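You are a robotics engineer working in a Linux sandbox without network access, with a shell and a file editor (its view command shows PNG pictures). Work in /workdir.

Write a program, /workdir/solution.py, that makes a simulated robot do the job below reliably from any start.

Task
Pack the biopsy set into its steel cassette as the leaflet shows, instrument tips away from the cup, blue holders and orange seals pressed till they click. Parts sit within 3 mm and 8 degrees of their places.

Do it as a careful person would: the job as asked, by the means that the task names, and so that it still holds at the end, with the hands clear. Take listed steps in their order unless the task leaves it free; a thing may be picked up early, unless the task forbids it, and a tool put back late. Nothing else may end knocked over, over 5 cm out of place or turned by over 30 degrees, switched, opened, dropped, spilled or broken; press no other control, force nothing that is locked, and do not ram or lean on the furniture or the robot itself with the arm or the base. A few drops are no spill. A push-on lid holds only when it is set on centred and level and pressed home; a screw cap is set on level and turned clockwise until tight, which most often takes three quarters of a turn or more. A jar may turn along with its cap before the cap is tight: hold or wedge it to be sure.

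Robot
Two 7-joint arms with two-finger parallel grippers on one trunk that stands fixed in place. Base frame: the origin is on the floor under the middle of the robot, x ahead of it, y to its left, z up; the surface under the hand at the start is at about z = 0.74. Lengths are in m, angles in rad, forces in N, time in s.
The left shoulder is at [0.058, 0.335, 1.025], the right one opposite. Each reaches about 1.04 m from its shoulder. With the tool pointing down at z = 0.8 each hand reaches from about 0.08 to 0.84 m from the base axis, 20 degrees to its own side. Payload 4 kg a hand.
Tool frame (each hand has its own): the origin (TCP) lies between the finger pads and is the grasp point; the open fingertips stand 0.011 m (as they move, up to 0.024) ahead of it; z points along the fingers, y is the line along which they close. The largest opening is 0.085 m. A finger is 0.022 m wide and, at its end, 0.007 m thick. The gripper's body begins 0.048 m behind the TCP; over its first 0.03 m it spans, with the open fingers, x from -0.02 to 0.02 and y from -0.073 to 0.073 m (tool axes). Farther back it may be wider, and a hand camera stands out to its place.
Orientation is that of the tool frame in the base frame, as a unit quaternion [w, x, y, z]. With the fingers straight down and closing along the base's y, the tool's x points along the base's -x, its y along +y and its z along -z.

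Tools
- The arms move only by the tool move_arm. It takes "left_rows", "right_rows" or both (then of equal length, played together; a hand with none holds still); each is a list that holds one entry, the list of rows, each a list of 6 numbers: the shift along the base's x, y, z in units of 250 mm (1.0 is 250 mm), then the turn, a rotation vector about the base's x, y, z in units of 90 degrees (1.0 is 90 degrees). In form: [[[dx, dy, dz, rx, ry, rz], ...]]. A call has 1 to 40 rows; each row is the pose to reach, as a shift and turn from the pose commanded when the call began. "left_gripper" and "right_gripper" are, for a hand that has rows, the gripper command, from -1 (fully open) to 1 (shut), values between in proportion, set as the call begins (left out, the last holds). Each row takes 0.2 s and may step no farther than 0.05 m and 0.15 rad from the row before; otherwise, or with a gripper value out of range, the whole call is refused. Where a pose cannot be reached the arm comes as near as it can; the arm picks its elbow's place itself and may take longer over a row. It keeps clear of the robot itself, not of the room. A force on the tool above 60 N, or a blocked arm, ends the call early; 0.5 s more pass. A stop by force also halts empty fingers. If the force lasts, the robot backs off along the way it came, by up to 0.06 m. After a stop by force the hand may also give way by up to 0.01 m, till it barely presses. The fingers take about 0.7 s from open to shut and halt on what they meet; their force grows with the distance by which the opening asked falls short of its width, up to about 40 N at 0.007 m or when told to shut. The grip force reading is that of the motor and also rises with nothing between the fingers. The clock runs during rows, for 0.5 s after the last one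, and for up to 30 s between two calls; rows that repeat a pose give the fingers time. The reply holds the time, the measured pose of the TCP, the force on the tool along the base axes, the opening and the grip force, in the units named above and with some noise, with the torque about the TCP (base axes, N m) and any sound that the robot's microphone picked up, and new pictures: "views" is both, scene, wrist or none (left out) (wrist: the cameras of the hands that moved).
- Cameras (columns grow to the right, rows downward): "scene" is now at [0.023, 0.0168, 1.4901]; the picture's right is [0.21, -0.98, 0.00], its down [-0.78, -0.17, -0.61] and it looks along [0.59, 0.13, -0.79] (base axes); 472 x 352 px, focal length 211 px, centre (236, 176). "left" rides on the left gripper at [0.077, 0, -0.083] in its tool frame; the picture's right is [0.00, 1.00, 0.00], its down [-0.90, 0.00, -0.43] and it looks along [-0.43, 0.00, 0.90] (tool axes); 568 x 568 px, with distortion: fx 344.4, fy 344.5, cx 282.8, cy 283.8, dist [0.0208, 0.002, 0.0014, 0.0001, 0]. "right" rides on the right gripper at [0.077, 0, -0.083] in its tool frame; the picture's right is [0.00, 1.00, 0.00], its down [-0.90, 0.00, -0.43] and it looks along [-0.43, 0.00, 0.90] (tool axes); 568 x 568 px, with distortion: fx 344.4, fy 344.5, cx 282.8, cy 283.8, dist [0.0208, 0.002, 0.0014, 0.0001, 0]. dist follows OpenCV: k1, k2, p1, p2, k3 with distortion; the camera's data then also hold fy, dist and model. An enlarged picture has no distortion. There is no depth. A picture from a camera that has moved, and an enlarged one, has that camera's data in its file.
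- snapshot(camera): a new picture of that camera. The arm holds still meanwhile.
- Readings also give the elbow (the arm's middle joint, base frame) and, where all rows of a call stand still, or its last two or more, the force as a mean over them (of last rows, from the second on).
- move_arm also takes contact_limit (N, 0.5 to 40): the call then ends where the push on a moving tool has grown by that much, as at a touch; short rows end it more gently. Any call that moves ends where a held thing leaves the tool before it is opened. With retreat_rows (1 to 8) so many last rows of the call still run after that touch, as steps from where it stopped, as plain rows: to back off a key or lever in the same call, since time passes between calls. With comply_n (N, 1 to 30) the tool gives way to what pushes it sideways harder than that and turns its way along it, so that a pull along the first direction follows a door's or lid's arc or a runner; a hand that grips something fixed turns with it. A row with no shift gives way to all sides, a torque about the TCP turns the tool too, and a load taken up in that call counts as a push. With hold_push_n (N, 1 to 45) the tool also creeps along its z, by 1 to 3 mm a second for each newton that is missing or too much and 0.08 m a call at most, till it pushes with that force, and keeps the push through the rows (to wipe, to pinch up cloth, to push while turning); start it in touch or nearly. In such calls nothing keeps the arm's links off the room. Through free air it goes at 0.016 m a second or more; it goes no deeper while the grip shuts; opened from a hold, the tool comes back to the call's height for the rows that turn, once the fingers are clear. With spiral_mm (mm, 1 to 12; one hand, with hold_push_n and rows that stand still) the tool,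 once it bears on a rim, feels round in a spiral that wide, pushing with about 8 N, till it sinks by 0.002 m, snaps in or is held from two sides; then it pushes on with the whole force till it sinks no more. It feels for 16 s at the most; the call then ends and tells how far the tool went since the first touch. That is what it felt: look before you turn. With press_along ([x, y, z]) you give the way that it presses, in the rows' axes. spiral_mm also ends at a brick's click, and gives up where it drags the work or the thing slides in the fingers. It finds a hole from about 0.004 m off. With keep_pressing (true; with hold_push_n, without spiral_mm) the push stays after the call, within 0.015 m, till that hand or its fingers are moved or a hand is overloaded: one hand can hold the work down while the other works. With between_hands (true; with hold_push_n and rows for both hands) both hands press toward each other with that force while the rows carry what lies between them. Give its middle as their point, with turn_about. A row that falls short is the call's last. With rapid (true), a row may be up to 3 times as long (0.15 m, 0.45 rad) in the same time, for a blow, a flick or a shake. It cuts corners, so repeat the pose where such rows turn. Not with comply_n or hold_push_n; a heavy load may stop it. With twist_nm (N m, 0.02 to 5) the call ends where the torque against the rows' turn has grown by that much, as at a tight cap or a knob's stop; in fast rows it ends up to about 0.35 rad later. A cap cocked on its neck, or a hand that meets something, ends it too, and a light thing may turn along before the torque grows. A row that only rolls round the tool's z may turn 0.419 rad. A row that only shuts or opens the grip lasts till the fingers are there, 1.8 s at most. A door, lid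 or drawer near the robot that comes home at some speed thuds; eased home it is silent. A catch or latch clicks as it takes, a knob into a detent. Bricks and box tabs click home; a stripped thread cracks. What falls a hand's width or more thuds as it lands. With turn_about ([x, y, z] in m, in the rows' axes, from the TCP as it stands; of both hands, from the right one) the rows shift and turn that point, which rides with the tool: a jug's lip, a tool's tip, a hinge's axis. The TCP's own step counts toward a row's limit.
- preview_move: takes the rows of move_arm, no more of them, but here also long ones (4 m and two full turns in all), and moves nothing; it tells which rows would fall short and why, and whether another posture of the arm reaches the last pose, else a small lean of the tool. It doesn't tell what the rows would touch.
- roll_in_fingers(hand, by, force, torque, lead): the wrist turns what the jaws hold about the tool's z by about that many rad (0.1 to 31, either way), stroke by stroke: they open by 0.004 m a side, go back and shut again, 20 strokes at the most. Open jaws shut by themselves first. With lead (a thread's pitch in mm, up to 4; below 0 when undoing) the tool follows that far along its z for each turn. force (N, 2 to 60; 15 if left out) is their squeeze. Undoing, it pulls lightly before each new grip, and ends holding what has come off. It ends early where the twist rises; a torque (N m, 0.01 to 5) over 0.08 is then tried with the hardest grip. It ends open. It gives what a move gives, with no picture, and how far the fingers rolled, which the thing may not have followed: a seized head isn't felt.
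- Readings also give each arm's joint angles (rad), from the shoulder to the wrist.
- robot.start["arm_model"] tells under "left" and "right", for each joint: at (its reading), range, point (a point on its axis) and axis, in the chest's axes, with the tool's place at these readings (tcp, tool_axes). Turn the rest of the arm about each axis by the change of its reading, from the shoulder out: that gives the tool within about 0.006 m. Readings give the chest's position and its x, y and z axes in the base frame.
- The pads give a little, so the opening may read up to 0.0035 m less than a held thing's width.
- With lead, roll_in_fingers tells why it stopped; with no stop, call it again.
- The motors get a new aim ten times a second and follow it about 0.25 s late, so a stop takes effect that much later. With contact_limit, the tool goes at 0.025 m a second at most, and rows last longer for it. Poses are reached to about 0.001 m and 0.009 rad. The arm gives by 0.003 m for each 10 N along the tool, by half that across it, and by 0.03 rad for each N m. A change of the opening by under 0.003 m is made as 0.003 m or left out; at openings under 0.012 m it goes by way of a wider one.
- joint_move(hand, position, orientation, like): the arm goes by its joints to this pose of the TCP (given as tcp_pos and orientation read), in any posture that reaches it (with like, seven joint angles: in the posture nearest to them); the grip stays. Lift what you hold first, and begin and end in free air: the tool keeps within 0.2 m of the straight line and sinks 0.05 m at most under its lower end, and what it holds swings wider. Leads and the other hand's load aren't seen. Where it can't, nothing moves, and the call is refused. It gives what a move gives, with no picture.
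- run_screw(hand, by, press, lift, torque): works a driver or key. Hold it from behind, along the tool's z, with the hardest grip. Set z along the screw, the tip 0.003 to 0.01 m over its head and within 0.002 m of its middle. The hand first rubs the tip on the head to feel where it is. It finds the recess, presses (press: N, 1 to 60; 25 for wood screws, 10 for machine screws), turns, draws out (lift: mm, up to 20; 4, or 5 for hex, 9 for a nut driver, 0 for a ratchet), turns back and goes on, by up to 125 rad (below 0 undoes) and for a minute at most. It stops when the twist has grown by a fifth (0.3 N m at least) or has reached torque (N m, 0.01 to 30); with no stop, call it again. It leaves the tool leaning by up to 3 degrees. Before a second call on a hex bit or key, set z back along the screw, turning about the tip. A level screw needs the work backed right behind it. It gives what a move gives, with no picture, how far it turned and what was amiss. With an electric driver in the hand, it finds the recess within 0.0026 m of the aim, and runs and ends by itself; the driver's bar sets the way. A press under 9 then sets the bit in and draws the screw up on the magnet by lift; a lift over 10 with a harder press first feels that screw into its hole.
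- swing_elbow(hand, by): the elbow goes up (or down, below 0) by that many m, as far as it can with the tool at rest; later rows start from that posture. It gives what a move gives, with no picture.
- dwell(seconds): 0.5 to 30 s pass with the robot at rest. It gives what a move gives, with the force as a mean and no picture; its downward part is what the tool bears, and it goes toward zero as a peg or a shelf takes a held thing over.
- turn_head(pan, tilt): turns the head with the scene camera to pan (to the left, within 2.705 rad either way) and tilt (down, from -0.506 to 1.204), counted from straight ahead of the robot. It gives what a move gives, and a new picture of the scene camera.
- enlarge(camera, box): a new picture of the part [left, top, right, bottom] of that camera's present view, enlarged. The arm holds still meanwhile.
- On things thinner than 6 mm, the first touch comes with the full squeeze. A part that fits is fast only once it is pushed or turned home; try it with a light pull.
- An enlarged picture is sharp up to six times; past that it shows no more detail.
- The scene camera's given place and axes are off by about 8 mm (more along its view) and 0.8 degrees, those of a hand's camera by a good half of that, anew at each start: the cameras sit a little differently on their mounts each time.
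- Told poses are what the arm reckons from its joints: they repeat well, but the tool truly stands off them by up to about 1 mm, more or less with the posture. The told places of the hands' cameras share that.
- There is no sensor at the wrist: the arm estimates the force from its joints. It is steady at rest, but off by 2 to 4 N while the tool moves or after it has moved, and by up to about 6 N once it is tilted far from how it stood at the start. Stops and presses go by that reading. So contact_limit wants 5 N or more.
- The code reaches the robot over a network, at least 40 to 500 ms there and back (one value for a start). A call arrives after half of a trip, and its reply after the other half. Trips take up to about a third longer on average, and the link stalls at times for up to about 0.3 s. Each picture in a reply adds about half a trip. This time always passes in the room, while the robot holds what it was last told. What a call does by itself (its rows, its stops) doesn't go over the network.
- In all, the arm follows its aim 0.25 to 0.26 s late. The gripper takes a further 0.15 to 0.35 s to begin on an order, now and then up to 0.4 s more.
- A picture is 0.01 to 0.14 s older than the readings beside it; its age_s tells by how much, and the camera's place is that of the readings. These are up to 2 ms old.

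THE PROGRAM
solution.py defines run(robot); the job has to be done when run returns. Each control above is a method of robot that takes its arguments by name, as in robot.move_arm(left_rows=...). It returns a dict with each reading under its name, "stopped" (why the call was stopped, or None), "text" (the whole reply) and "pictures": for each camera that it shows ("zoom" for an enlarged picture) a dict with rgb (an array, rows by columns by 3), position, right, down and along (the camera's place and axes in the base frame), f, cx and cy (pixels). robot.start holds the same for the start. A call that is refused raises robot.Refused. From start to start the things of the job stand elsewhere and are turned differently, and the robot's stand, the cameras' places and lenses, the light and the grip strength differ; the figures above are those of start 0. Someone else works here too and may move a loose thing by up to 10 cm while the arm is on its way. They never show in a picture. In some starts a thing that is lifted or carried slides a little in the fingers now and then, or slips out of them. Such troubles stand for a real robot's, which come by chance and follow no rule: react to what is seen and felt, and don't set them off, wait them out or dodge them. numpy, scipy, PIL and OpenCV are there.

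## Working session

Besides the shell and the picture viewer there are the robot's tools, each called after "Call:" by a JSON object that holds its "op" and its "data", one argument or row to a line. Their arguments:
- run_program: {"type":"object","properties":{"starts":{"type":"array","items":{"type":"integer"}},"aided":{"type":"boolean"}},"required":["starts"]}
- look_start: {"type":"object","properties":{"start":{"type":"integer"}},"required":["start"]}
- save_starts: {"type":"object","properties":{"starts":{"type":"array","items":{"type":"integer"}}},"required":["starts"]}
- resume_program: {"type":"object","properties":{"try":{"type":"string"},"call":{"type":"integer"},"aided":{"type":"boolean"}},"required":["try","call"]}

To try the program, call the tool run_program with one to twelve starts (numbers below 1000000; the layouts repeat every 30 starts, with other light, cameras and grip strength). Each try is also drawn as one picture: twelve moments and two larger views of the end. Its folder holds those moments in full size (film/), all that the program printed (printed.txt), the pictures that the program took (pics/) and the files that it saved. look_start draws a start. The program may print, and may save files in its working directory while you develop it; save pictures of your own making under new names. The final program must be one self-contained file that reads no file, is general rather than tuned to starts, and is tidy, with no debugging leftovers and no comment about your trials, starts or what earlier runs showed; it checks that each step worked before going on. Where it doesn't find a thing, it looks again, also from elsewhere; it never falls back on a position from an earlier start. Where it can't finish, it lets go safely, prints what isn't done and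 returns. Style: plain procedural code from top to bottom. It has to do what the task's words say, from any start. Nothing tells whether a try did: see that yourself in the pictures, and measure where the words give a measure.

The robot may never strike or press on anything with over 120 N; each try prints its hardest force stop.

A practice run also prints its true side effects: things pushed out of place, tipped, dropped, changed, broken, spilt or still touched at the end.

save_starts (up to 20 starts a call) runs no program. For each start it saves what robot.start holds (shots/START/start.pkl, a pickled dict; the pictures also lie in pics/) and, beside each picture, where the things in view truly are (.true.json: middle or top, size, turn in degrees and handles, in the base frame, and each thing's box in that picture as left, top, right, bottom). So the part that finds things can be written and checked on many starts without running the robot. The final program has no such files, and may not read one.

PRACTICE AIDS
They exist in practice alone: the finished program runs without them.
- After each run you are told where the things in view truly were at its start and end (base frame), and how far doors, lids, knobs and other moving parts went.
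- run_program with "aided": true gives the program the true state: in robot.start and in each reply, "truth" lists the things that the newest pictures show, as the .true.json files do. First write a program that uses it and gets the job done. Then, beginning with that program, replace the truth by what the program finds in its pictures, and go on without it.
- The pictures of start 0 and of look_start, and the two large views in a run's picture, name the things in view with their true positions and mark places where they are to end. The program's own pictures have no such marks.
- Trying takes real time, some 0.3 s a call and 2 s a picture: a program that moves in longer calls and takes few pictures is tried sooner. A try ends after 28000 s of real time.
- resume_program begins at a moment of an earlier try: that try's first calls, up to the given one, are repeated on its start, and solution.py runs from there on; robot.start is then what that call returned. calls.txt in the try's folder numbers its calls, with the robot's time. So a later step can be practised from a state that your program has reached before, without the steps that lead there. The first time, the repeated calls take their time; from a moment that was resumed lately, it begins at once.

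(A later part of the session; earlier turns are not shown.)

```bash
cd /workdir && cat src/f_find.py src/g_plan.py
```

```text
# ---------------------------------------------------------------- looking for parts

LEAFLET_SLANT = turn(Y, -63.2)


def look_round(hand, dx=0.0, dy=0.0):
    """Pictures of the table on a hand's side."""
    spots = [apply(state["board"], np.array([x + dx, (y + dy) * SIDE[hand], 0]))
             for x, y in ((0.19, 0.13), (0.19, 0.4), (-0.11, 0.4), (-0.11, 0.13))]
    return [photo_from(hand, spot + [-0.06, 0, 0.38], spot, 0.21) for spot in spots]


def find_leaflet(views):
    """Fits the leaflet, which the hands have to keep clear of, by its outline and its printed frames."""
    def best_of(guesses):
        fits = [refine(views, "leaflet", guess, (15, 15, 0.5, 0.1, 0.1, 4), (10, 6, 4, 2.5)) for guess in guesses]
        return max(fits, key=lambda fit: fit[1])[0]

    rough = best_of(state["board"] @ shift(x * MM, y * MM) @ turn(Z, yaw) @ LEAFLET_SLANT
                    for x in range(190, 290, 10) for y in (-45, 0, 45) for yaw in range(-12, 13, 3))
    state["leaflet"] = best_of(rough @ shift(y=y * MM) for y in range(-120, 121, 8))
    note("leaflet", brief(inverse(state["board"]) @ state["leaflet"] @ inverse(LEAFLET_SLANT)))  #D


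def settle(views, part):
    """Where a fitted part is nearly level on even ground, sets it down exactly and fits it there again."""
    name, pose = part["name"], part["pose"]
    for rest, _ in RESTS[KIND[name]]:
        up, wanted = pose[2, :3], rest[2, :3] * [1, np.sign(pose[2, 1] + 1e-9), 1]
        if KIND[name] not in ("block", "bar", "lid"):
            wanted = np.r_[unit(up[:2] + 1e-9) * length(wanted[:2]), wanted[2]]
        level = stood(name, placed_at(pose, 0) @ spin(np.cross(wanted, up)), middle_of(name, pose))
        tilt, above = angle_between(up, wanted), (middle_of(name, pose) - middle_of(name, level))[2]
        if tilt < 7 and -8 * MM < above < 6 * MM:
            level, quality = refine(views, name, level, (3, 3, 0.2, 0.1, 0.1, 2), screens=screens())
            if (tilt < 2.5 and above < 1.5 * MM) or quality > 0.85 * refine(views, name, pose, [0.1] * 6, (1,), screens=screens())[1]:
                return {**part, "pose": level}
    sunk = [ground_at(corner) - corner[2] for corner in apply(pose, SHAPES[name]["corners"])]
    return {**part, "pose": shift(z=max([depth for depth in sunk if depth < 3.5 * MM] + [0])) @ pose}


def look_twice(hand, pose, spot, halves):
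    """Two pictures of a spot, from points that lie diagonally across the part that stands there in a pose."""
    ahead = unit((spot - shoulder(hand)) * [1, 1, 0])
    by_leaflet = apply(inverse(state["board"]), spot)[0] > 0.15
    eye = spot + (0.3 * Z - 0.05 * ahead if by_leaflet else 0.22 * Z - 0.02 * ahead)
    yaw = heading(max(pose[:3, :3].T, key=lambda axis: length(axis[:2])))
    across = min((turn(Z, yaw + angle)[:3, 0] for angle in (45, 135)), key=lambda way: abs(way @ ahead))
    return [photo_from(hand, eye + 0.075 * side * across, spot, half) for side, half in zip((-1, 1), halves)]


def leaned(part):
    """A part's pose, leaned in several ways about its middle."""
    middle = shift(*middle_of(part["name"], part["pose"]))
    yaw = heading(max(part["pose"][:3, :3].T[::-1], key=lambda axis: length(axis[:2])))
    return [middle @ turn(turn(Z, yaw + way)[:3, 0], angle) @ inverse(middle) @ part["pose"]
            for way in (0, 90, 180, 270) for angle in (16, 34)]


def best_apart(fits, count):
    """The best fits, without those that merely repeat a better one."""
    kept = []
    for fit in sorted(fits, key=lambda fit: -fit["quality"]):
        if all(length((fit["pose"] - k["pose"])[:3, 3]) > 6 * MM for k in kept):
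            kept.append(fit)
    return kept[:count]


def fit_astray(views, name, spot, leeway, fits):
    """More fits, for a part that may lie on top of other things or lean on them; its colour leads the way."""
    masks = [{**view, "rgb": np.dstack([np.float32(np.minimum(2 * likeness(view["rgb"], SHAPES[name]["colour"]), 1)) * 200] * 3)}
             for view in views]

    def fit(pose):
        rough = refine(views if name == "cup" else masks, name, pose, (8, 8, 8, 15, 15, 10), (7, 4, 2.5), screens=screens())[0]
        part = fit_loose(views, name, rough)
        return {**part, "quality": 0.9 * part["quality"]}

    for view in views:
        guesses = [pose for pose in guess_poses(view, name, True) if length(middle_of(name, pose) - spot) < leeway + 0.02]
        for pose in guesses[:6]:
            ray = view["camera"][:3, 3] - middle_of(name, pose)
            fits = fits + [fit(shift(*ray / ray[2] * rise * MM) @ pose) for rise in (0, 13, 28, 45)]
    for count in (5, 2):
        fits = fits + [fit(pose) for part in best_apart(fits, count) for pose in leaned(part)]
    return fits


def examine(part):
    """Looks at a part's place from two sides. Returns the part with its exact pose, or None if it is not there."""
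    name, spot, leeway = part["name"], middle_of(part["name"], part["pose"]), part.get("leeway", 0.025)
    solids = obstacles(fixtures() + packed_things())

    def best_of(fits):
        return max([{**part, "quality": 0}] + [fit for fit in fits if possible(name, fit["pose"], solids)],
                   key=lambda fit: fit["quality"])

    views = look_twice(nearer_hand(spot), part["pose"], spot, np.maximum((0.13, 0.045 + leeway), 0.6 * SHAPES[name]["size"]))
    guesses = [part["pose"]] + [guess["pose"] for view in views for guess in detect(view, name, any_way_up=True)]
    guesses += [state["cassette"] @ place for wanted, place, _ in steps_left() if wanted == name]
    fits = [fit_loose(views, name, shift(z=rise) @ guess) for guess in guesses for rise in (0, 7 * MM)
            if length(middle_of(name, guess) - spot) < leeway]
    best = best_of(fits)
    plain = best["quality"]  #D
    if best["quality"] < GOOD_FIT:
        best = best_of(fit_astray(views, name, spot, leeway, fits))
    note("examine", name, "%.2f/0 %.2f/1" % (plain, best["quality"]), brief(best["pose"]), versus(name, best["pose"]))  #D
    forget(part)
    if best["quality"] < POOR_FIT:
        state["refuted"].append((name, spot, min(part["quality"], 0.6)))
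        take_stock(views[0])
        return None
    best = settle(views, best)
    note("settled", brief(best["pose"]), versus(name, best["pose"]))  #D
    remember([{**best, "quality": 2}])
    take_stock(views[0], but=name)
    found = state["loose"][0]
    found["quality"] = best["quality"]
    return found if length(middle_of(name, best["pose"]) - spot) < 0.04 else examine(found)


def locate(name):
    """Finds a loose part: where it was last seen, else round that place, else all over the table."""
    def urgency(part):
        aside = np.abs(apply(inverse(state["cassette"]), middle_of(name, part["pose"])))
        return part["quality"] + (aside[0] < 0.08 and aside[1] < 0.145)

    for offsets in ((0, 0), (0.05, -0.13), (-0.03, 0.13)):
        for attempt in range(4):
            part = max((part for part in state["loose"] if part["name"] == name), key=urgency, default=None)
            found = part and examine(part)
            if found:
                return found
            if part and attempt == 0:
                spot = middle_of(name, part["pose"])
                take_stock(photo_from(nearer_hand(spot), spot + [-0.06, 0, 0.36], spot, 0.18), any_way_up=name)
        for hand in HANDS:
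            for view in look_round(hand, *offsets):
                take_stock(view, any_way_up=name)
    state["refuted"] = []
    raise Trouble("it is nowhere to be seen")


# ---------------------------------------------------------------- choosing grips

FLAT_LEANS = (0, 8, 16, 24, 32, 40)
ROUND_LEANS = (0, 8, 16, 24, 32, 38, 52, 70, 90, 110, 128, 142)


def grip(frame, width, lean, x, z, cost=0.0, gives=False):
    """The tool in a part's frame: fingertips at (x, z) of a frame, closing along its y and leaning about it."""
    pose = frame @ shift(x * MM, 0, z * MM) @ turn(Y, -lean) @ DOWN @ shift(z=-fingertip(width * MM))
    return {"pose": pose, "width": width * MM, "cost": cost, "gives": gives}


def corner_drop(lean):
    """How far the corner of a leaning fingertip lies under its middle (mm)."""
    return 11 * abs(np.sin(np.radians(lean)))


def both_ways(leans):
    return sorted({sign * lean for lean in leans for sign in (-1, 1)})


def awkward(lean):
    """A slight lean that lifts the camera shows best where a held part is."""
    return min(((lean - 14) / 30) ** 2, 1.5)


def flat_grips(frame, width, bottom, rim, places=(0,)):
    return [grip(frame, width, lean, x, max(bottom, rim + 2 + corner_drop(lean)), awkward(lean) + x / 18)
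            for x in places for lean in both_ways(FLAT_LEANS)]


def turning_grips(frame, width, radius, bottom, top, rim):
    """Grips from all round a section; the steep ones clear the seat's rim, the others the ground when it lies."""
    grips = []
    for lean in both_ways(ROUND_LEANS):
        x = -np.sign(lean) * max(corner_drop(90 - lean) + 1.5 - radius, -4)
        if abs(lean) <= 32:
            x, z = 0, max(bottom, rim + 2 + corner_drop(lean))
        elif abs(lean) <= 52:
            z = max(bottom, 2 + corner_drop(lean))
        else:
            z = min((bottom + top) / 2, top - 2 - corner_drop(lean) if abs(lean) >= 128 else top)
        grips.append(grip(frame, width, lean, x, z, awkward(lean)))
    return grips


def round_grips(radius, bottom, top, rim):
    """The same for a round part; hard by something, it can also be taken off centre or by its two ends."""
    off_centre = [grip(UPRIGHT, 2 * radius, 0, x, top - 7, 2.5) for x in (-7, 7)]
    ends = [grip(seat(0, 0, top / 2, ON_SIDE), top, 0, x, -3.5, 1.5) for x in (-6, 0, 6)]
    return turning_grips(UPRIGHT, 2 * radius, radius, bottom, top, rim) + off_centre + ends


ACROSS = turn(Z, 90)
GRIPS = {
    "block": flat_grips(UPRIGHT, 24, 8, 6, (0, 25)) + turning_grips(ACROSS, 72, 12, 6, 15, 6),
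    "bar": flat_grips(UPRIGHT, 12, 11, 7.5, (0, 30, 55)) + [
        grip(seat(x, 0, 11.5, turn(X, side)) @ turn(Z, way), 23, lean, 0, corner_drop(lean) - 4.8, abs(lean) / 60,
             gives=x > 0 and lean * (way - 90) >= 0)
        for x in (45, 0) for side in (-90, 90) for way in (0, 180) for lean in both_ways(FLAT_LEANS)],
    "instrument": [grip(LYING @ turn(Z, way), 14, lean, x, corner_drop(lean) / 2 - 3.5, awkward(lean) + abs(x) / 12)
                   for x in (0, -20, 20) for way in (0, 180) for lean in both_ways(FLAT_LEANS)],
    "bush": round_grips(6.5, 17, 29, 11),
    "vial": round_grips(8, 21, 32, 10),
    "cup": round_grips(18, 12, 28, 7),
    "seal": round_grips(9, 5.5, 17, 1.5),
    "lid": flat_grips(UPRIGHT, 14, 8, 4.5) + flat_grips(ACROSS, 60, 8, 4.5),
}
OPEN_TO_TAKE, OPEN_TO_LEAVE, DETOUR = 8 * MM, 4 * MM, 3.0
MEETINGS = [shift(0.5, 0, 0.88) @ turn(Z, yaw) @ turn(X, roll) for yaw in range(0, 360, 30) for roll in (-60, -45, -30, 30, 45, 60)]


def symmetries(name):
    return np.array([turn(Z, angle) for angle in range(0, 360, 180 if KIND[name] in ("block", "bar", "lid") else 15)])


def free_places(name, solids):
    """Poses on free, even ground in which a part can be set down to be gripped anew."""
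    halo = np.array([turn(Z, angle)[:3, 0] * 0.018 for angle in range(0, 360, 45)])
    offsets = sorted(itertools.product(np.arange(-2, 3) * 0.02, repeat=2), key=length)
    places = []
    for x, y in ((-0.12, -0.21), (0.08, -0.21), (0.08, 0.21), (-0.05, -0.36), (0.05, 0.36)):
        for rest, period in RESTS[KIND[name]][:2]:
            for yaw, (dx, dy) in itertools.product(range(0, period, 45), offsets):
                if places and places[-1][0] == (x, y, period, yaw):
                    continue
                pose = stood(name, turn(Z, yaw) @ rest, apply(state["board"], np.array([x + dx, y + dy, 0])))
                points = (apply(pose, SHAPES[name]["edges"][::9, 0])[:, None] + halo).reshape(-1, 3)
                ground = [ground_at(points[i]) for i in (*points.argmin(axis=0), *points.argmax(axis=0))]
                points[:, 2] = ground[0] + 2 * MM
                if np.ptp(ground) == 0 and gaps(points, solids).min() > MM:
                    places.append(((x, y, period, yaw), pose))
    return [pose for _, pose in places]


def crowding(tool, width, solids):
    """A cost for how near the gripper comes to things; inf where it would run into one."""
    gap = gaps(apply(tool, gripper_points(width)), solids) / MM
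    return np.inf if gap.min() < -1.2 else np.sum(2 * np.maximum(1 - gap / 4, 0) ** 2 + 10 * np.maximum(0.2 - gap, 0))


def hands_clash(giver, giver_width, taker, taker_width):
    clouds = apply(giver, gripper_points(giver_width + OPEN_TO_TAKE)), apply(taker, gripper_points(taker_width + OPEN_TO_TAKE))
    return cKDTree(clouds[0]).query(clouds[1], distance_upper_bound=0.012)[0].min() < np.inf


def plan(name, goal, part=None, holder=None):
    """The cheapest way to bring a resting or held part to its goal; with no goal, to any free place.

    It may lead over free places and, for a bar, from hand to hand. Returns its stops in order, each as
    (what to do, hand, number of the grip, pose of the part).
    """
    grips, turns, solids = list(GRIPS[KIND[name]]), symmetries(name), obstacles(surroundings(but=part))
    nodes = [("seat", goal)] if goal is not None else []
    if holder:
        held = state["held"][holder]
        grips[held["grip"]] = {**grips[held["grip"]], "pose": inverse(held["pose"])}
    else:
        nodes.append(("start", part["pose"]))
        for tilt in (-12, 12) if KIND[name] in ("block", "bar") else ():
            tilted = spin(part["pose"][:3, 0] * np.radians(tilt)) @ placed_at(part["pose"], 0) @ shift(*-SHAPES[name]["middle"])
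            nodes.append(("askew", shift(*middle_of(name, part["pose"]) + 4.5 * MM * Z) @ tilted))
    nodes += [("place", pose) for pose in free_places(name, solids)] + [("meeting", pose) for pose in MEETINGS * (name == "bar")]
    roles, poses = np.array([role for role, _ in nodes]), np.array([pose for _, pose in nodes])
    gives, meeting = np.array([g["gives"] for g in grips]), roles == "meeting"

    # The tables run over node, hand, grip and symmetry.
    tools = poses[:, None, None] @ turns[None, None] @ np.array([g["pose"] for g in grips])[None, :, None]
    cost = np.stack([postures(hand, tools.reshape(-1, 4, 4))[1].reshape(tools.shape[:3]) for hand in HANDS], axis=1)
    cost += np.array([g["cost"] for g in grips])[:, None] + DETOUR * (roles == "askew")[:, None, None, None]
    for hand, number in state["doubts"]:
        cost[:, HANDS.index(hand), number] += 1
    lowest = (tools[..., 2, :3] @ SHAPES["palm"]["corners"].T).min(axis=-1) + tools[..., 2, 3]
    cost += np.where((lowest < state["board"][2, 3] + 10 * MM) | (tools[..., 2, 2] > -0.3), np.inf, 0)[:, None]
    for h, hand in enumerate(HANDS):
        cost[meeting, h] += np.where(-tools[meeting][..., 1, 2] * SIDE[hand] > 0.3, 0, np.inf)
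    cost[np.ix_(meeting, [0, 1], gives, [1])] = np.inf
    cannot_put = np.where(np.isin(roles, ("start", "askew"))[:, None] | np.outer(meeting, ~gives), np.inf, 0)[:, None]
    cannot_take = np.where((roles == "seat")[:, None] | np.outer(meeting, gives), np.inf, 0)[:, None]
    ends, checked = roles == ("place" if goal is None else "seat"), set()

    while True:
        put, take = cost.min(axis=3) + cannot_put, cost.min(axis=3) + cannot_take
        carry = np.full(put.shape[1:], np.inf)
        for _ in range(5):
            leave = (take + carry).min(axis=2)
            onward = DETOUR + np.where(meeting[:, None], leave[:, ::-1], leave.min(axis=1, keepdims=True))
            onward[ends] = 0
            carry = (put + onward[:, :, None]).min(axis=0)
        route = []
        if holder:
            h, g = HANDS.index(holder), held["grip"]
            total = carry[h, g]
        else:
            totals = np.where(np.isin(roles, ("start", "askew"))[:, None, None], take + carry, np.inf)
            n, h, g = np.unravel_index(totals.argmin(), totals.shape)
            total, route = totals.min(), [("take", n, h, g)]
        if total == np.inf:
            raise Trouble("no grip reaches it")
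        while True:
            n = (put[:, h, g] + onward[:, h]).argmin()
            route.append((roles[n], n, h, g))
            if ends[n]:
                break
            options = take[n] + carry + np.where(meeting[n] & (np.arange(2) == h), np.inf, 0)[:, None]
            h, g = np.unravel_index(options.argmin(), options.shape)
            route.append(("take", n, h, g))
        stops, settled = [], True
        for i, (action, n, h, g) in enumerate(route):
            s = cost[n, h, g].argmin()
            stops.append((action, HANDS[h], g, poses[n] @ turns[s]))
            if (n, g, s) not in checked:
                checked.add((n, g, s))
                spare = OPEN_TO_LEAVE / 2 if action == "seat" else OPEN_TO_TAKE
                cost[n, :, g, s] += crowding(tools[n, g, s], grips[g]["width"] + spare, solids)
                settled = False
            if action == "take" and meeting[n]:
                giving = grips[route[i - 1][3]]
                if hands_clash(poses[n] @ giving["pose"], giving["width"], tools[n, g, s], grips[g]["width"]):
                    cost[meeting, :, g, s], settled = np.inf, False
        if settled:
            note("plan", name, "%.2f" % total, len(checked), *["| %s %s g%d %.1f %s" % (a, hand, g, cost[r[1], r[2], g].min(), np.round(np.r_[(pose @ grips[g]["pose"])[:3, 3] / MM, np.degrees(rotvec(pose @ grips[g]["pose"] @ DOWN))]).astype(int).tolist()) for (a, hand, g, pose), r in zip(stops, route)])  #D
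            return stops
```

```bash
cd /workdir && cat src/h_hand.py src/i_pack.py src/z_run.py
```

```text
# ---------------------------------------------------------------- handling parts

def line_up(hand, target):
    """Goes to a pose and trims the aim until the readings agree with it."""
    aim = target
    for _ in range(4):
        if not move(hand, aim, rest=2):
            raise Trouble("stopped while lining up")
        miss, tilt = (target - tool_pose(hand))[:3, 3], rotvec(target @ inverse(tool_pose(hand)))
        if length(miss[:2]) < 0.35 * MM and abs(miss[2]) < 1.2 * MM and length(tilt) < 0.006:
            return
        aim = placed_at(spin(0.6 * tilt) @ aim, aim[:3, 3] + 0.6 * miss)


def advance(hand, point, way=-Z):
    """Feels its way along a direction to the level of a point. Returns how far short of it the tool stays."""
    def short():
        return (point - tool_pose(hand)[:3, 3]) @ way

    move(hand, shift(*way * short()) @ state["aim"][hand], step=3 * MM, rest=1, contact_limit=6)
    return short()


def back_off(hand, distance, way=-Z):
    move(hand, shift(*-way * distance) @ tool_pose(hand), step=0.012)
    if distance > 0.02:
        state["aim"][hand] = tool_pose(hand)


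def last_look(hand, name, pose, slack, axes=np.eye(4)):
    """Fits a part once more, as the hand that is about to take it sees it."""
    view = photo(hand, middle_of(name, pose), max(0.6 * SHAPES[name]["size"], 0.035))
    seen, quality = refine([view], name, pose, slack, axes=axes, screens=screens())
    match = colour_match(view, name, seen)
    note("last look", name, "%.2f %.2f" % (quality, match), brief(placed_at(seen @ inverse(pose), middle_of(name, seen) - middle_of(name, pose))), versus(name, seen))  #D
    if quality < 0.25 or match < 0.1:
        raise Trouble("it is no longer there")
    return seen


def close_on(hand, name, pose, number, way):
    """Brings the open fingers round a part, shuts them and notes how it lies in them."""
    chosen = GRIPS[KIND[name]][number]
    tool = pose @ chosen["pose"]
    line_up(hand, shift(*-way * 0.022) @ tool)
    short = advance(hand, tool[:3, 3], way)
    if short < 2.5 * MM:
        if short > 0.8 * MM:
            back_off(hand, 0.5 * MM, way)
        before = tool_pose(hand)
        move(hand, width=0)
        if -5 * MM < opening(hand) - chosen["width"] < 1.5 * MM:
            off = inverse(before) @ tool
            in_hand = shift(off[0, 3], 0, off[2, 3]) @ spin(Y * rotvec(off)[1]) @ inverse(chosen["pose"])
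            state["held"][hand] = {"name": name, "pose": in_hand, "grip": number, "width": chosen["width"], "tries": 0}
            return
        move(hand, width=chosen["width"] + OPEN_TO_TAKE)
    back_off(hand, 0.045, way)
    raise Trouble("the fingers missed it")


def pick(hand, part, pose, number):
    """Picks a resting part up; pose is the part's as the grip was planned for it."""
    name, chosen = part["name"], GRIPS[KIND[part["name"]]][number]
    park(other(hand))
    state["doubts"].append((hand, number))
    travel(hand, shift(z=0.045) @ pose @ chosen["pose"], width=chosen["width"] + OPEN_TO_TAKE)
    seen = last_look(hand, name, part["pose"], (1.5, 1.5, 0.3, 0.3, 0.3, 1.5))
    close_on(hand, name, seen @ inverse(part["pose"]) @ pose, number, -Z)
    state["doubts"].pop()
    forget(part)
    move(hand, shift(z=0.03) @ state["aim"][hand], step=0.01)


def sight_held(hand):
    """Measures how a part lies in the fingers now."""
    held = state["held"][hand]
    name = held["name"]
    view = photo(hand, middle_of(name, held_pose(hand)), max(0.6 * SHAPES[name]["size"], 0.028))
    pose, quality = refine([view], name, view["tool"] @ held["pose"], (1, 0.5, 2, 0.7, 3, 0.7), axes=view["tool"])
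    note("in hand", name, "%.2f" % quality, brief(inverse(view["tool"]) @ pose @ inverse(held["pose"])), versus(name, pose))  #D
    if quality > 0.25:
        held["pose"] = inverse(view["tool"]) @ pose


def let_go(hand, way=-Z):
    held = state["held"].pop(hand, {"width": opening(hand)})
    move(hand, width=held["width"] + OPEN_TO_LEAVE)
    if state["reply"][hand + "_grasp_force"] > 10:
        move(hand, width=opening(hand) + OPEN_TO_LEAVE)
    back_off(hand, 0.045, way)


def hand_over(giver, pose, number, taken_as):
    """Holds a part out in a pose and takes it with the other hand."""
    taker, name = other(giver), state["held"][giver]["name"]
    chosen = GRIPS[KIND[name]][number]
    park(taker)
    travel(giver, pose @ inverse(state["held"][giver]["pose"]))
    sight_held(giver)
    tool = held_pose(giver) @ inverse(pose) @ taken_as @ chosen["pose"]
    way = tool[:3, 2]
    travel(taker, shift(*-way * 0.05) @ tool, width=chosen["width"] + OPEN_TO_TAKE)
    seen = last_look(taker, name, tool @ inverse(chosen["pose"]), (1.2, 1.2, 1.2, 0.7, 0.7, 0.7))
    close_on(taker, name, seen, number, way)
    let_go(giver, tool_pose(giver)[:3, 2])
    park(giver)


def set_down(hand, pose):
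    """Sets the held part on a free place."""
    name = state["held"][hand]["name"]
    travel(hand, shift(z=0.02) @ pose @ inverse(state["held"][hand]["pose"]))
    sight_held(hand)
    tool = pose @ inverse(state["held"][hand]["pose"])
    line_up(hand, shift(z=0.015) @ tool)
    advance(hand, tool[:3, 3] - 2 * MM * Z)
    back_off(hand, 0.3 * MM)
    state["loose"].append({"name": name, "pose": held_pose(hand), "quality": 0.9})
    let_go(hand)


# ---------------------------------------------------------------- packing

def press(hand, level, unloaded, most):
    """Pushes down, harder step by step, until a click, a level or a force (N) is reached.

    The loaded arm gives way outward, so the aim goes inward as it goes deeper.
    """
    spot, aim, heard = tool_pose(hand)[:3, 3], state["aim"][hand], state["clicks"]
    inward, lag = unit((shoulder(hand) - spot) * [1, 1, 0]), min(spot[2] - aim[2, 3], 3 * MM)
    for _ in range(10):
        load = force(hand) - unloaded
        if state["clicks"] > heard or load[2] > most or tool_pose(hand)[2, 3] < level:
            break
        aim = shift(*(0.4 * (spot - tool_pose(hand)[:3, 3]) + 0.1 * MM * load)[:2], -4 * MM) @ aim
        deeper = (tool_pose(hand) - aim)[2, 3] - lag - 1.5 * MM
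        if not move(hand, shift(*0.32 * deeper * inward) @ aim, step=2.2 * MM, rest=1):
            break


def press_on_top(hand, name, goal, orientation, hardest):
    """Presses a part with the lower edge of the shut fingertips; tells by click or height whether it is home."""
    top = apply(goal, np.array([12.5 * MM * (name == "block"), 0, SHAPES[name]["corners"][:, 2].max()]))
    tool = placed_at(orientation, top) @ shift(11 * MM * np.clip(10 * orientation[2, 0], -1, 1), 0, -fingertip(0))
    travel(hand, shift(z=0.025) @ tool, width=0)
    line_up(hand, shift(z=0.014) @ tool)
    unloaded, heard = force(hand), state["clicks"]

    def is_home(allowance):
        return state["clicks"] > heard if name in CLICKING else -2.5 * MM < (tool_pose(hand) - tool)[2, 3] < allowance

    advance(hand, tool[:3, 3] - 4 * MM * Z)
    if state["clicks"] == heard:
        press(hand, tool[2, 3] - 3 * MM, unloaded, 22)
    load, lag = (force(hand) - unloaded)[2], (state["aim"][hand] - tool_pose(hand))[:3, 3]
    note("on top %.1f" % ((tool_pose(hand) - tool)[2, 3] / MM), "load %.0f" % load)  #D
    if load > 18 and not is_home(0.7 * MM):
        move(hand, shift(*lag * (hardest / load - 1)) @ state["aim"][hand], step=4 * MM, rest=3)
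    home = is_home(2 * MM)
    note("PRESSED ON TOP", name, "%.1f" % ((tool_pose(hand) - tool)[2, 3] / MM), home)  #D
    back_off(hand, 0.04)
    return home


def feel_for_seat(hand, tool, depth, allowance):
    """Lowers the held part onto its seat, each time a little farther aside, till it sinks to within an allowance."""
    line_up(hand, shift(z=depth + 3 * MM) @ tool)
    above, heard = state["aim"][hand], state["clicks"]
    for hop in range(22):
        aside = shift(*turn(Z, 137.5 * hop)[:3, 1] * 0.42 * MM * np.sqrt(max(hop - 1, 0)))
        lift = [aside @ above] * 3 * (hop > 0)
        move(hand, *lift, shift(z=-max(depth + 4 * MM, 11 * MM)) @ aside @ above, step=3 * MM, rest=1)
        miss, tilt = (aside @ tool - tool_pose(hand))[:3, 3], rotvec(tool @ inverse(tool_pose(hand)))
        note("    hop", hop, np.round((tool_pose(hand) - tool)[:3, 3] / MM, 1).tolist(), np.round(np.degrees(-tilt), 1).tolist())  #D
        if state["clicks"] > heard or -miss[2] < allowance:
            note("HOPS", hop)  #D
            return
        above = placed_at(spin(0.5 * tilt * Z) @ above, above[:3, 3] + 0.6 * miss * [1, 1, 0])
    back_off(hand, depth + 0.02)
    raise Trouble("it does not go in")


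def insert(hand, seat_in_cassette, depth):
    """Puts the held part into its seat, presses it home if it is a push fit, and lets go."""
    held = state["held"][hand]
    name, heard = held["name"], state["clicks"]
    held["tries"] += 1
    travel(hand, shift(z=depth + 0.012) @ state["cassette"] @ seat_in_cassette @ inverse(held["pose"]))
    sight_held(hand)
    sight_cassette(photo(hand, (state["cassette"] @ seat_in_cassette)[:3, 3], 0.1))
    tool, unloaded = state["cassette"] @ seat_in_cassette @ inverse(held["pose"]), force(hand)
    feel_for_seat(hand, tool, depth, depth - 1.4 * MM if name in PUSH_FITS else depth / 2)
    if name in PUSH_FITS and state["clicks"] == heard:
        press(hand, tool[2, 3] - (4 * MM if name in CLICKING else 0), unloaded, 26)
    note("INSERTED", name, "%.1f" % ((tool_pose(hand) - tool)[2, 3] / MM), "clicks", state["clicks"] - heard)  #D
    back_off(hand, 0.5 * MM)
    let_go(hand)


def in_place(part, goal, aside=2.2, above=2.2, tilt=5):
    """Whether a part was seen at its goal, within so many mm and degrees."""
    off = (middle_of(part["name"], part["pose"]) - middle_of(part["name"], goal)) / MM
    return (part["quality"] > FAIR_FIT and length(off[:2]) < aside and off[2] < above
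            and angle_between(part["pose"][:3, 2], goal[:3, 2]) < tilt)


def view_cassette(hand, spot, half):
    """Two pictures of a spot in the cassette, with their cameras placed by the holes in its floor."""
    views, seen_as = look_twice(hand, state["cassette"], spot, (half, half)), []
    for view in views:
        sight_cassette(view)
        seen_as.append(state["cassette"])
    views[0]["camera"] = seen_as[1] @ inverse(seen_as[0]) @ views[0]["camera"]
    return views


def fit_seated(views, name, goal):
    covers = screens() + [thing for thing in packed_things() if thing[0] != name]
    fits = [refine(views, name, shift(z=rise) @ goal, [3] * 6, screens=covers) for rise in (0, 4 * MM, 8 * MM)]
    pose, quality = max(fits, key=lambda fit: fit[1] - 0.02 * (fit[0] - goal)[2, 3] / MM)
    note("CHECK", name, "%.2f" % quality, brief(placed_at(pose @ inverse(goal), middle_of(name, pose) - middle_of(name, goal))), versus(name, pose))  #D
    return {"name": name, "pose": pose, "quality": quality}


def make_sure(hand, name, seat_in_cassette):
    """Looks at a part that was put in without a click, and presses it from above if it is a push fit."""
    orientation = tool_pose(hand)
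    views = view_cassette(hand, middle_of(name, state["cassette"] @ seat_in_cassette), max(0.07, 0.6 * SHAPES[name]["size"]))
    goal = state["cassette"] @ seat_in_cassette
    part = fit_seated(views, name, goal)
    if name not in PUSH_FITS:
        home = in_place(part, goal)
    else:
        home = in_place(part, goal, aside=4, above=11, tilt=14) and any(
            press_on_top(hand, name, goal, orientation, hardest) for hardest in (48, 52, 56))
    if not home:
        state["loose"].append({**part, "quality": 1})
        raise Trouble("it is not in its place")


def pack(name, seat_in_cassette, depth):
    """Does one step of the leaflet; after a mishap it finds the part again and starts afresh."""
    state["doubts"], mishap = [], "it was only moved about"
    for _ in range(12):
        try:
            holder = next(iter(state["held"]), None)
            part = None if holder else locate(name)
            goal = state["cassette"] @ seat_in_cassette
            if part and name not in CLICKING and in_place(part, goal):
                forget(part)
                return
            stops = plan(name, None if holder and state["held"][holder]["tries"] > 1 else goal, part, holder)
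            for i, (action, hand, number, pose) in enumerate(stops):
                if action == "take" and i == 0:
                    pick(hand, part, pose, number)
                elif action == "meeting":
                    hand_over(hand, pose, *stops[i + 1][2:])
                elif action == "place":
                    set_down(hand, pose)
                    break
                elif action == "seat":
                    heard = state["clicks"]
                    insert(hand, seat_in_cassette @ inverse(goal) @ pose, depth * MM)
                    if name not in CLICKING or state["clicks"] <= heard:
                        make_sure(hand, name, seat_in_cassette)
                    return
        except (Trouble, state["robot"].Refused) as trouble:
            mishap = trouble
            note("TROUBLE", name, trouble)  #D
            state["troubles"] = state.get("troubles", 0) + 1  #D
            if state["troubles"] > 9: break  #D
    raise Trouble("%s: %s" % (name, mishap))


def review_packed():
    """Before the lid goes on: a part that lay loosely in its seat and is no longer there is to be packed anew."""
    centre = state["cassette"][:3, 3]
    views = view_cassette(nearer_hand(centre), centre, 0.13)
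    for name, goal in packed_things():
        if name not in PUSH_FITS:
            part = fit_seated(views, name, goal)
            if not in_place(part, goal, above=2.5):
                state["packed"] = [thing for thing in state["packed"] if thing[0] != name]
                state["loose"].append({**part, "quality": 1})


# ---------------------------------------------------------------- the job

def get_ready():
    """Calibrates both hand cameras on the cassette and takes stock of the table."""
    state["aim"] = {hand: tool_pose(hand) for hand in HANDS}
    state["mount"] = {hand: inverse(tool_pose(hand)) @ told_camera(state["lens"][hand]) for hand in HANDS}
    state["skew"] = {hand: np.eye(4) for hand in HANDS}
    state["balance"] = {hand: np.ones(3, np.float32) for hand in HANDS}
    state["cassette"] = find_cassette("left")
    views = []
    for hand in HANDS:
        state["board"] = state["cassette"] @ shift(-0.08, 0, -FLOOR_HEIGHT)
        state["leaflet"] = state["board"] @ shift(0.185) @ LEAFLET_SLANT @ np.diag([1, 1.3, 1, 1])
        park(other(hand))
        calibrate(hand)
        state["board"] = state["cassette"] @ shift(-0.08, 0, -FLOOR_HEIGHT)
        views += look_round(hand)
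    state["board"] = refine(views, "board", state["board"], (2, 2, 0.3, 0.01, 0.01, 1), screens=screens())[0]
    note("board", brief(state["board"]))  #D
    find_leaflet(views[::4])
    remember([part for view in views for name in KIND for part in detect(view, name)])
    note("stock", "; ".join("%s %.2f %s" % (p["name"], p["quality"], np.round(middle_of(p["name"], p["pose"]) / MM).astype(int).tolist()) for p in state["loose"]))  #D


def stand_down(hand):
    """Sets down what a hand still holds and takes the hand out of the way."""
    if hand in state["held"]:
        try:
            stops = plan(state["held"][hand]["name"], None, holder=hand)
            if len(stops) > 1:
                raise Trouble("no free place in reach")
            set_down(hand, stops[0][3])
        except Trouble:
            advance(hand, tool_pose(hand)[:3, 3] * [1, 1, 0] + TABLE_HEIGHT * Z)
            let_go(hand)
    park(hand)


def run(robot):
    state.update(robot=robot, reply=robot.start, lens=robot.start["pictures"], clicks=0,
                 held={}, loose=[], packed=[], refuted=[], doubts=[])
    try:
        get_ready()
        reviews = 0
        while steps_left():
            if steps_left()[0][0] == "lid" and reviews < 1:
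                note("STEP review")  #D
                review_packed()
                reviews += 1
            name, seat_in_cassette, depth = steps_left()[0]
            note("STEP", name)  #D
            pack(name, seat_in_cassette, depth)
            state["packed"].append((name, seat_in_cassette))
    except (Trouble, robot.Refused) as trouble:
        print("Stopped,", trouble)
    for hand in HANDS:
        try:
            stand_down(hand)
        except (Trouble, robot.Refused) as trouble:
            print("The", hand, "hand is not parked:", trouble)
    print("Not done: " + ", ".join(step[0] for step in steps_left()) if steps_left() else "The set is packed and sealed.")
```

```bash
cd /workdir; cat dev.py sm.py st2.py; ls runs
```

```text
import glob, pickle, sys, numpy as np
np.set_printoptions(precision=2,suppress=True,linewidth=170)
src="".join(open(f).read() for f in sorted(glob.glob('/workdir/src/[a-s]_*.py')))
open('/tmp/lib_all.py','w').write(src)
exec(compile(src,'/tmp/lib_all.py','exec'))
def note(*w): print(*[str(x)[:260] for x in w])
def lv(run,n):
    v=pickle.load(open('/workdir/runs/%s/v%03d.pkl'%(run,n),'rb'))
    v['rgb']=(v['rgb']*v['balance']).astype(np.float32)
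    return v
def gridrect(v,plane,half,pixel,step=10,gain=1.3):
    im=np.clip(rectify(v,v['rgb'].astype(np.float32),plane,half,pixel)*gain,0,255).astype(np.uint8)[:,:,::-1].copy()
    h,w=im.shape[:2]
    for k in range(-300,300):
        u=int(round(w//2+k*MM/pixel)); t=int(round(h//2+k*MM/pixel))
        if 0<=u<w:
            cv2.line(im,(u,0),(u,10 if k%5==0 else 4),(0,0,255),1)
            if k%step==0: cv2.putText(im,str(k),(u+2,22),0,0.4,(0,0,255),1); im[::4,u]=(0,0,255)
        if 0<=t<h:
            cv2.line(im,(0,t),(10 if k%5==0 else 4,t),(0,0,255),1)
            if k%step==0: cv2.putText(im,str(k),(12,t-2),0,0.4,(0,0,255),1); im[t,::4]=(0,0,255)
    return im
def stack(ims,out='m.png'):
    w=max(i.shape[1] for i in ims)
    cv2.imwrite(out,np.vstack([np.pad(i,((0,4),(0,w-i.shape[1]),(0,0))) for i in ims]))
def row(ims):
    h=max(i.shape[0] for i in ims)
    return np.hstack([np.pad(i,((0,h-i.shape[0]),(0,4),(0,0))) for i in ims])
import sys,re,glob
import numpy as np
for R in sys.argv[1:]:
  for d in sorted(glob.glob('runs/%s*'%R)):
    print('==',d, open(d+'/printed.txt').read().strip()[:200]); tops=[]; shorts=[]; step=''
    for l in open(d+'/log.txt'):
        l=re.sub(r' +',' ',l.strip()).replace(', ',','); t,cpu,*r=l.split(' ',2); r=r[0] if r else ''
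        r=re.sub(r' yaw [-0-9.]+','',r).replace('TRUE est-true','T')
        v=[np.array(eval(x)) for x in re.findall(r'\[[-0-9.,]+\]',r)]
        show=False
        if r.startswith('STEP'): step=r[5:]
        if r.startswith(('TROUBLE','LOST','short of')): show=True
        if r.startswith('in hand'): show=np.linalg.norm(v[0])>2.6 or np.linalg.norm(v[1])>3.5 or (len(v)>2 and np.linalg.norm(v[2])>3) or float(re.search(r' (\d\.\d\d) ',r).group(1))<0.42
        if r.startswith('last look'): show=np.linalg.norm(v[0])>2.2 or (len(v)>2 and np.linalg.norm(v[2])>2.6) or float(re.search(r' (\d\.\d\d) ',r).group(1))<0.45
        if r.startswith('CHECK'): show=np.linalg.norm(v[0][:2])>1.8 or (v[0][2]>1.8 and 'bush' not in r) or float(re.search(r' (\d\.\d\d) ',r).group(1))<0.45
        if r.startswith('examine'): show=max(map(float,re.findall(r'(\d\.\d\d)/',r)))<0.5
        if r.startswith('plan'): show='place' in r or 'askew' in r or (float(re.search(r' (\d+\.\d\d) ',r).group(1))>3 and 'meeting' not in r) or float(re.search(r' (\d+\.\d\d) ',r).group(1))>8; r=re.sub(r' \[.*?\]','',r)
        if 'first touch' in r: shorts.append(step.split()[-1]+str((np.array(eval(re.search(r'touch: (\[.*?\])',r).group(1)))*1000).round(1).tolist()).replace(' ',''))
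        if re.search('thud|pop|crack|passed its limit|left the|out of reach|slipped',r): show=True; r=re.sub(r'err .* w ','w ',r)[:330]
        if r.startswith('on top'): top=r.split()[2]
        if r.startswith('PRESSED'): tops.append('%s %s>%s%s'%(step.split()[0],top,r.split()[-2],'' if r.endswith('True') else ' FAIL'))
        if show: print(t,r[:230])
    print('  tops:','; '.join(tops)); print('  spirals:',' '.join(shorts),' cpu',cpu)
import glob,pickle,sys
for d in sorted(glob.glob('runs/%s*'%sys.argv[1])):
    if 'sealed' not in open(d+'/printed.txt').read(): continue
    last={}
    for f in sorted(glob.glob(d+'/v*.pkl'))[-16:]:
        for t in pickle.load(open(f,'rb'))['state'].get('truth') or []:
            if 'bush' in t['name'] or 'vial' in t['name'] or 'cup' in t['name']: last[t['name']]=t['tilt']
    big={k:v for k,v in last.items() if v>=4}
    if big: print(d,big)
002_start0
003_start0
004_start0
004_start1
004_start2
004_start3
005_start0
006_start6
007_start6
008_start6
009_start6
010_start0
011_start1
011_start2
011_start6
011_start7
011_start9
012_start1
013_start1
014_start1
014_start6
015_start0
015_start2
015_start3
016_start0
017_start2
017_start4
017_start5
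018_start7
018_start8
018_start9
019_start30
019_start31
019_start39
019_start7
020_start32
020_start33
020_start34
020_start35
020_start36
020_start37
020_start38
020_start60
020_start61
020_start62
020_start63
020_start64
021_start65
021_start66
021_start67
021_start68
021_start69
021_start90
021_start91
021_start93
022_start10
022_start11
022_start12
022_start13
022_start14
022_start15
022_start16
022_start17
022_start18
022_start19
022_start36
022_start63
023_start11
023_start40
023_start41
023_start42
023_start43
023_start44
023_start45
023_start46
023_start47
023_start48
023_start49
023_start63
```

```bash
cd /workdir && cat bu1.py lg.sh; for s in 11 41; do echo "== $s"; grep -n "STEP\|TROUBLE\|CHECK\|INSERTED\|PRESSED\|on top" runs/023_start$s/log.txt | sed -n '/bush/,$p' | cut -c1-200 | head -24; done
```

```text
import glob,re,sys,numpy as np
key=sys.argv[1]
for d in sorted(glob.glob('runs/%s*'%sys.argv[2])):
    L=open(d+'/log.txt').read().splitlines(); step=''; cnt=0
    for i,l in enumerate(L):
        if 'STEP' in l: step=l.split('STEP ')[1]; cnt=0
        if 'HOPS' in l and key in step and cnt==0:
            cnt+=1
            hop=np.array(eval(re.search(r'hop \d+ (\[.*?\])',L[i-1]).group(1)))
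            def rd(l): v=re.findall(r'\[[-0-9., ]+\]',l); return np.array(eval(v[0])),np.array(eval(v[2])),np.array(eval(v[3]))
            p0=rd(L[i-2])[0]-hop; k=i-3
            while ' err ' not in L[k] or 'hop' in L[k+1]: k-=1
            f0=rd(L[k])[2]; out=[]; j=i+1
            for m in [L[i-2]]+L[i+1:i+12]:
                if 'INSERTED' in m: break
                p,e,f=rd(m); out.append('%.1f,%.1f/%.0f'%((p-p0)[0],(p-p0)[2],(f-f0)[2]))
            c=[x for x in L[i:i+25] if 'CHECK' in x]
            print(d[6:8]+d[-3:],step[:2],l[-1],' '.join(out),'|',m.split('clicks')[-1],re.search(r'tilt \d+',c[0]).group(0) if c else '')
#!/bin/bash
# lg.sh run [from-pattern] : compact log
f=/workdir/runs/$1/log.txt
sed -e 's/, /,/g' -e 's/  */ /g' $f | sed -n "/${2:-.}/,\$p" | cut -c1-${3:-260}
== 11
382: 615.8    70 STEP white bush
412: 654.9    74 INSERTED white bush -4.5 clicks 0
422: 665.2    74 CHECK white bush 0.86 [-2.1, -0.1, 1.1] [0.9, -5.4, 0.0] TRUE est-true [-1.0, 0.8, 0.9] yaw -113.0 tilt 7 (est 5.5)
433: 679.7    74 on top -0.4 load 22
434: 679.7    74 PRESSED ON TOP white bush -0.4 True
436: 681.3    75 STEP black bush
526: 834.7    90 INSERTED black bush -4.5 clicks 0
536: 844.8    91 CHECK black bush 0.81 [1.8, 0.8, 4.6] [-1.5, 3.2, 0.0] TRUE est-true [-0.4, 0.6, 0.3] yaw -8.0 tilt 5 (est 3.5)
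548: 859.7    91 on top 3.3 load 24
550: 861.9    91 PRESSED ON TOP black bush -1.8 True
552: 864.0    91 STEP pink bush
584: 900.5    93 INSERTED pink bush -4.2 clicks 0
594: 910.3    93 CHECK pink bush 0.45 [-1.6, -0.8, 0.8] [2.2, -2.3, -0.0] TRUE est-true [-1.9, 0.5, 0.3] yaw -53.0 tilt 8 (est 3.2)
595: 910.3    93 TROUBLE pink bush it is not in its place
627: 945.4    95 INSERTED pink bush -1.4 clicks 0
637: 955.5    95 CHECK pink bush 0.88 [0.9, 0.1, 4.3] [0.1, -0.1, -0.1] TRUE est-true [-0.7, 0.3, 1.0] yaw -43.0 tilt 0 (est 0.1)
647: 968.1    95 on top 3.2 load 25
649: 970.3    95 PRESSED ON TOP pink bush 3.0 False
662: 986.6    95 on top 3.4 load 23
664: 989.7    95 PRESSED ON TOP pink bush 3.9 False
676:1003.8    95 on top 3.2 load 24
678:1006.9    95 PRESSED ON TOP pink bush 3.8 False
680:1008.4    95 TROUBLE pink bush it is not in its place
713:1044.2    97 INSERTED pink bush -0.3 clicks 0
== 41
405: 671.9    71 STEP white bush
436: 715.0    75 INSERTED white bush -0.7 clicks 0
446: 726.3    76 CHECK white bush 0.90 [-0.6, 0.1, -0.3] [0.6, -2.7, -0.0] TRUE est-true [0.3, -0.1, -0.5] yaw -112.0 tilt 3 (est 2.8)
458: 742.7    76 on top -0.7 load 25
459: 742.7    76 PRESSED ON TOP white bush -0.7 True
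461: 744.4    76 STEP black bush
548: 890.8    82 INSERTED black bush -0.6 clicks 0
558: 901.8    83 CHECK black bush 0.35 [0.6, 1.5, -1.8] [-0.8, 0.0, 0.1] TRUE est-true [-0.7, 0.1, -4.0] yaw -7.0 tilt 8 (est 0.8)
559: 901.8    83 TROUBLE black bush it is not in its place
593: 942.8    85 INSERTED black bush 6.6 clicks 0
603: 953.5    85 CHECK black bush 0.30 [0.5, 1.2, -1.8] [-0.4, 0.3, 0.1] TRUE est-true [-0.9, -0.5, -4.3] yaw -7.0 tilt 8 (est 0.5)
604: 953.5    85 TROUBLE black bush it is not in its place
632: 986.4    88 INSERTED black bush -0.7 clicks 0
642: 997.0    88 CHECK black bush 0.22 [-0.0, -0.1, -0.3] [-0.0, -0.7, 0.0] TRUE est-true [0.0, 9.8, -5.4] yaw -7.0 tilt 4 (est 0.7)
643: 997.0    88 TROUBLE black bush it is not in its place
673:1039.2    94 INSERTED black bush -0.4 clicks 0
683:1049.8    94 CHECK black bush 0.22 [-0.1, -0.3, 0.1] [-0.2, -0.6, 0.0] TRUE est-true [0.9, 9.7, -6.9] yaw -70.0 tilt 4 (est 0.6)
684:1049.8    94 TROUBLE black bush it is not in its place
743:1145.4   101 INSERTED black bush 4.1 clicks 0
753:1156.7   101 CHECK black bush 0.22 [1.0, 0.3, -1.7] [-0.0, -0.1, -0.0] TRUE est-true [-10.1, -10.0, 9.3] yaw -88.0 tilt 93 (est 0.1)
754:1156.7   101 TROUBLE black bush it is not in its place
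762:1164.0   109 TROUBLE black bush no grip reaches it
784:1209.8   118 TROUBLE black bush the fingers missed it
793:1222.1   126 TROUBLE black bush no grip reaches it
```

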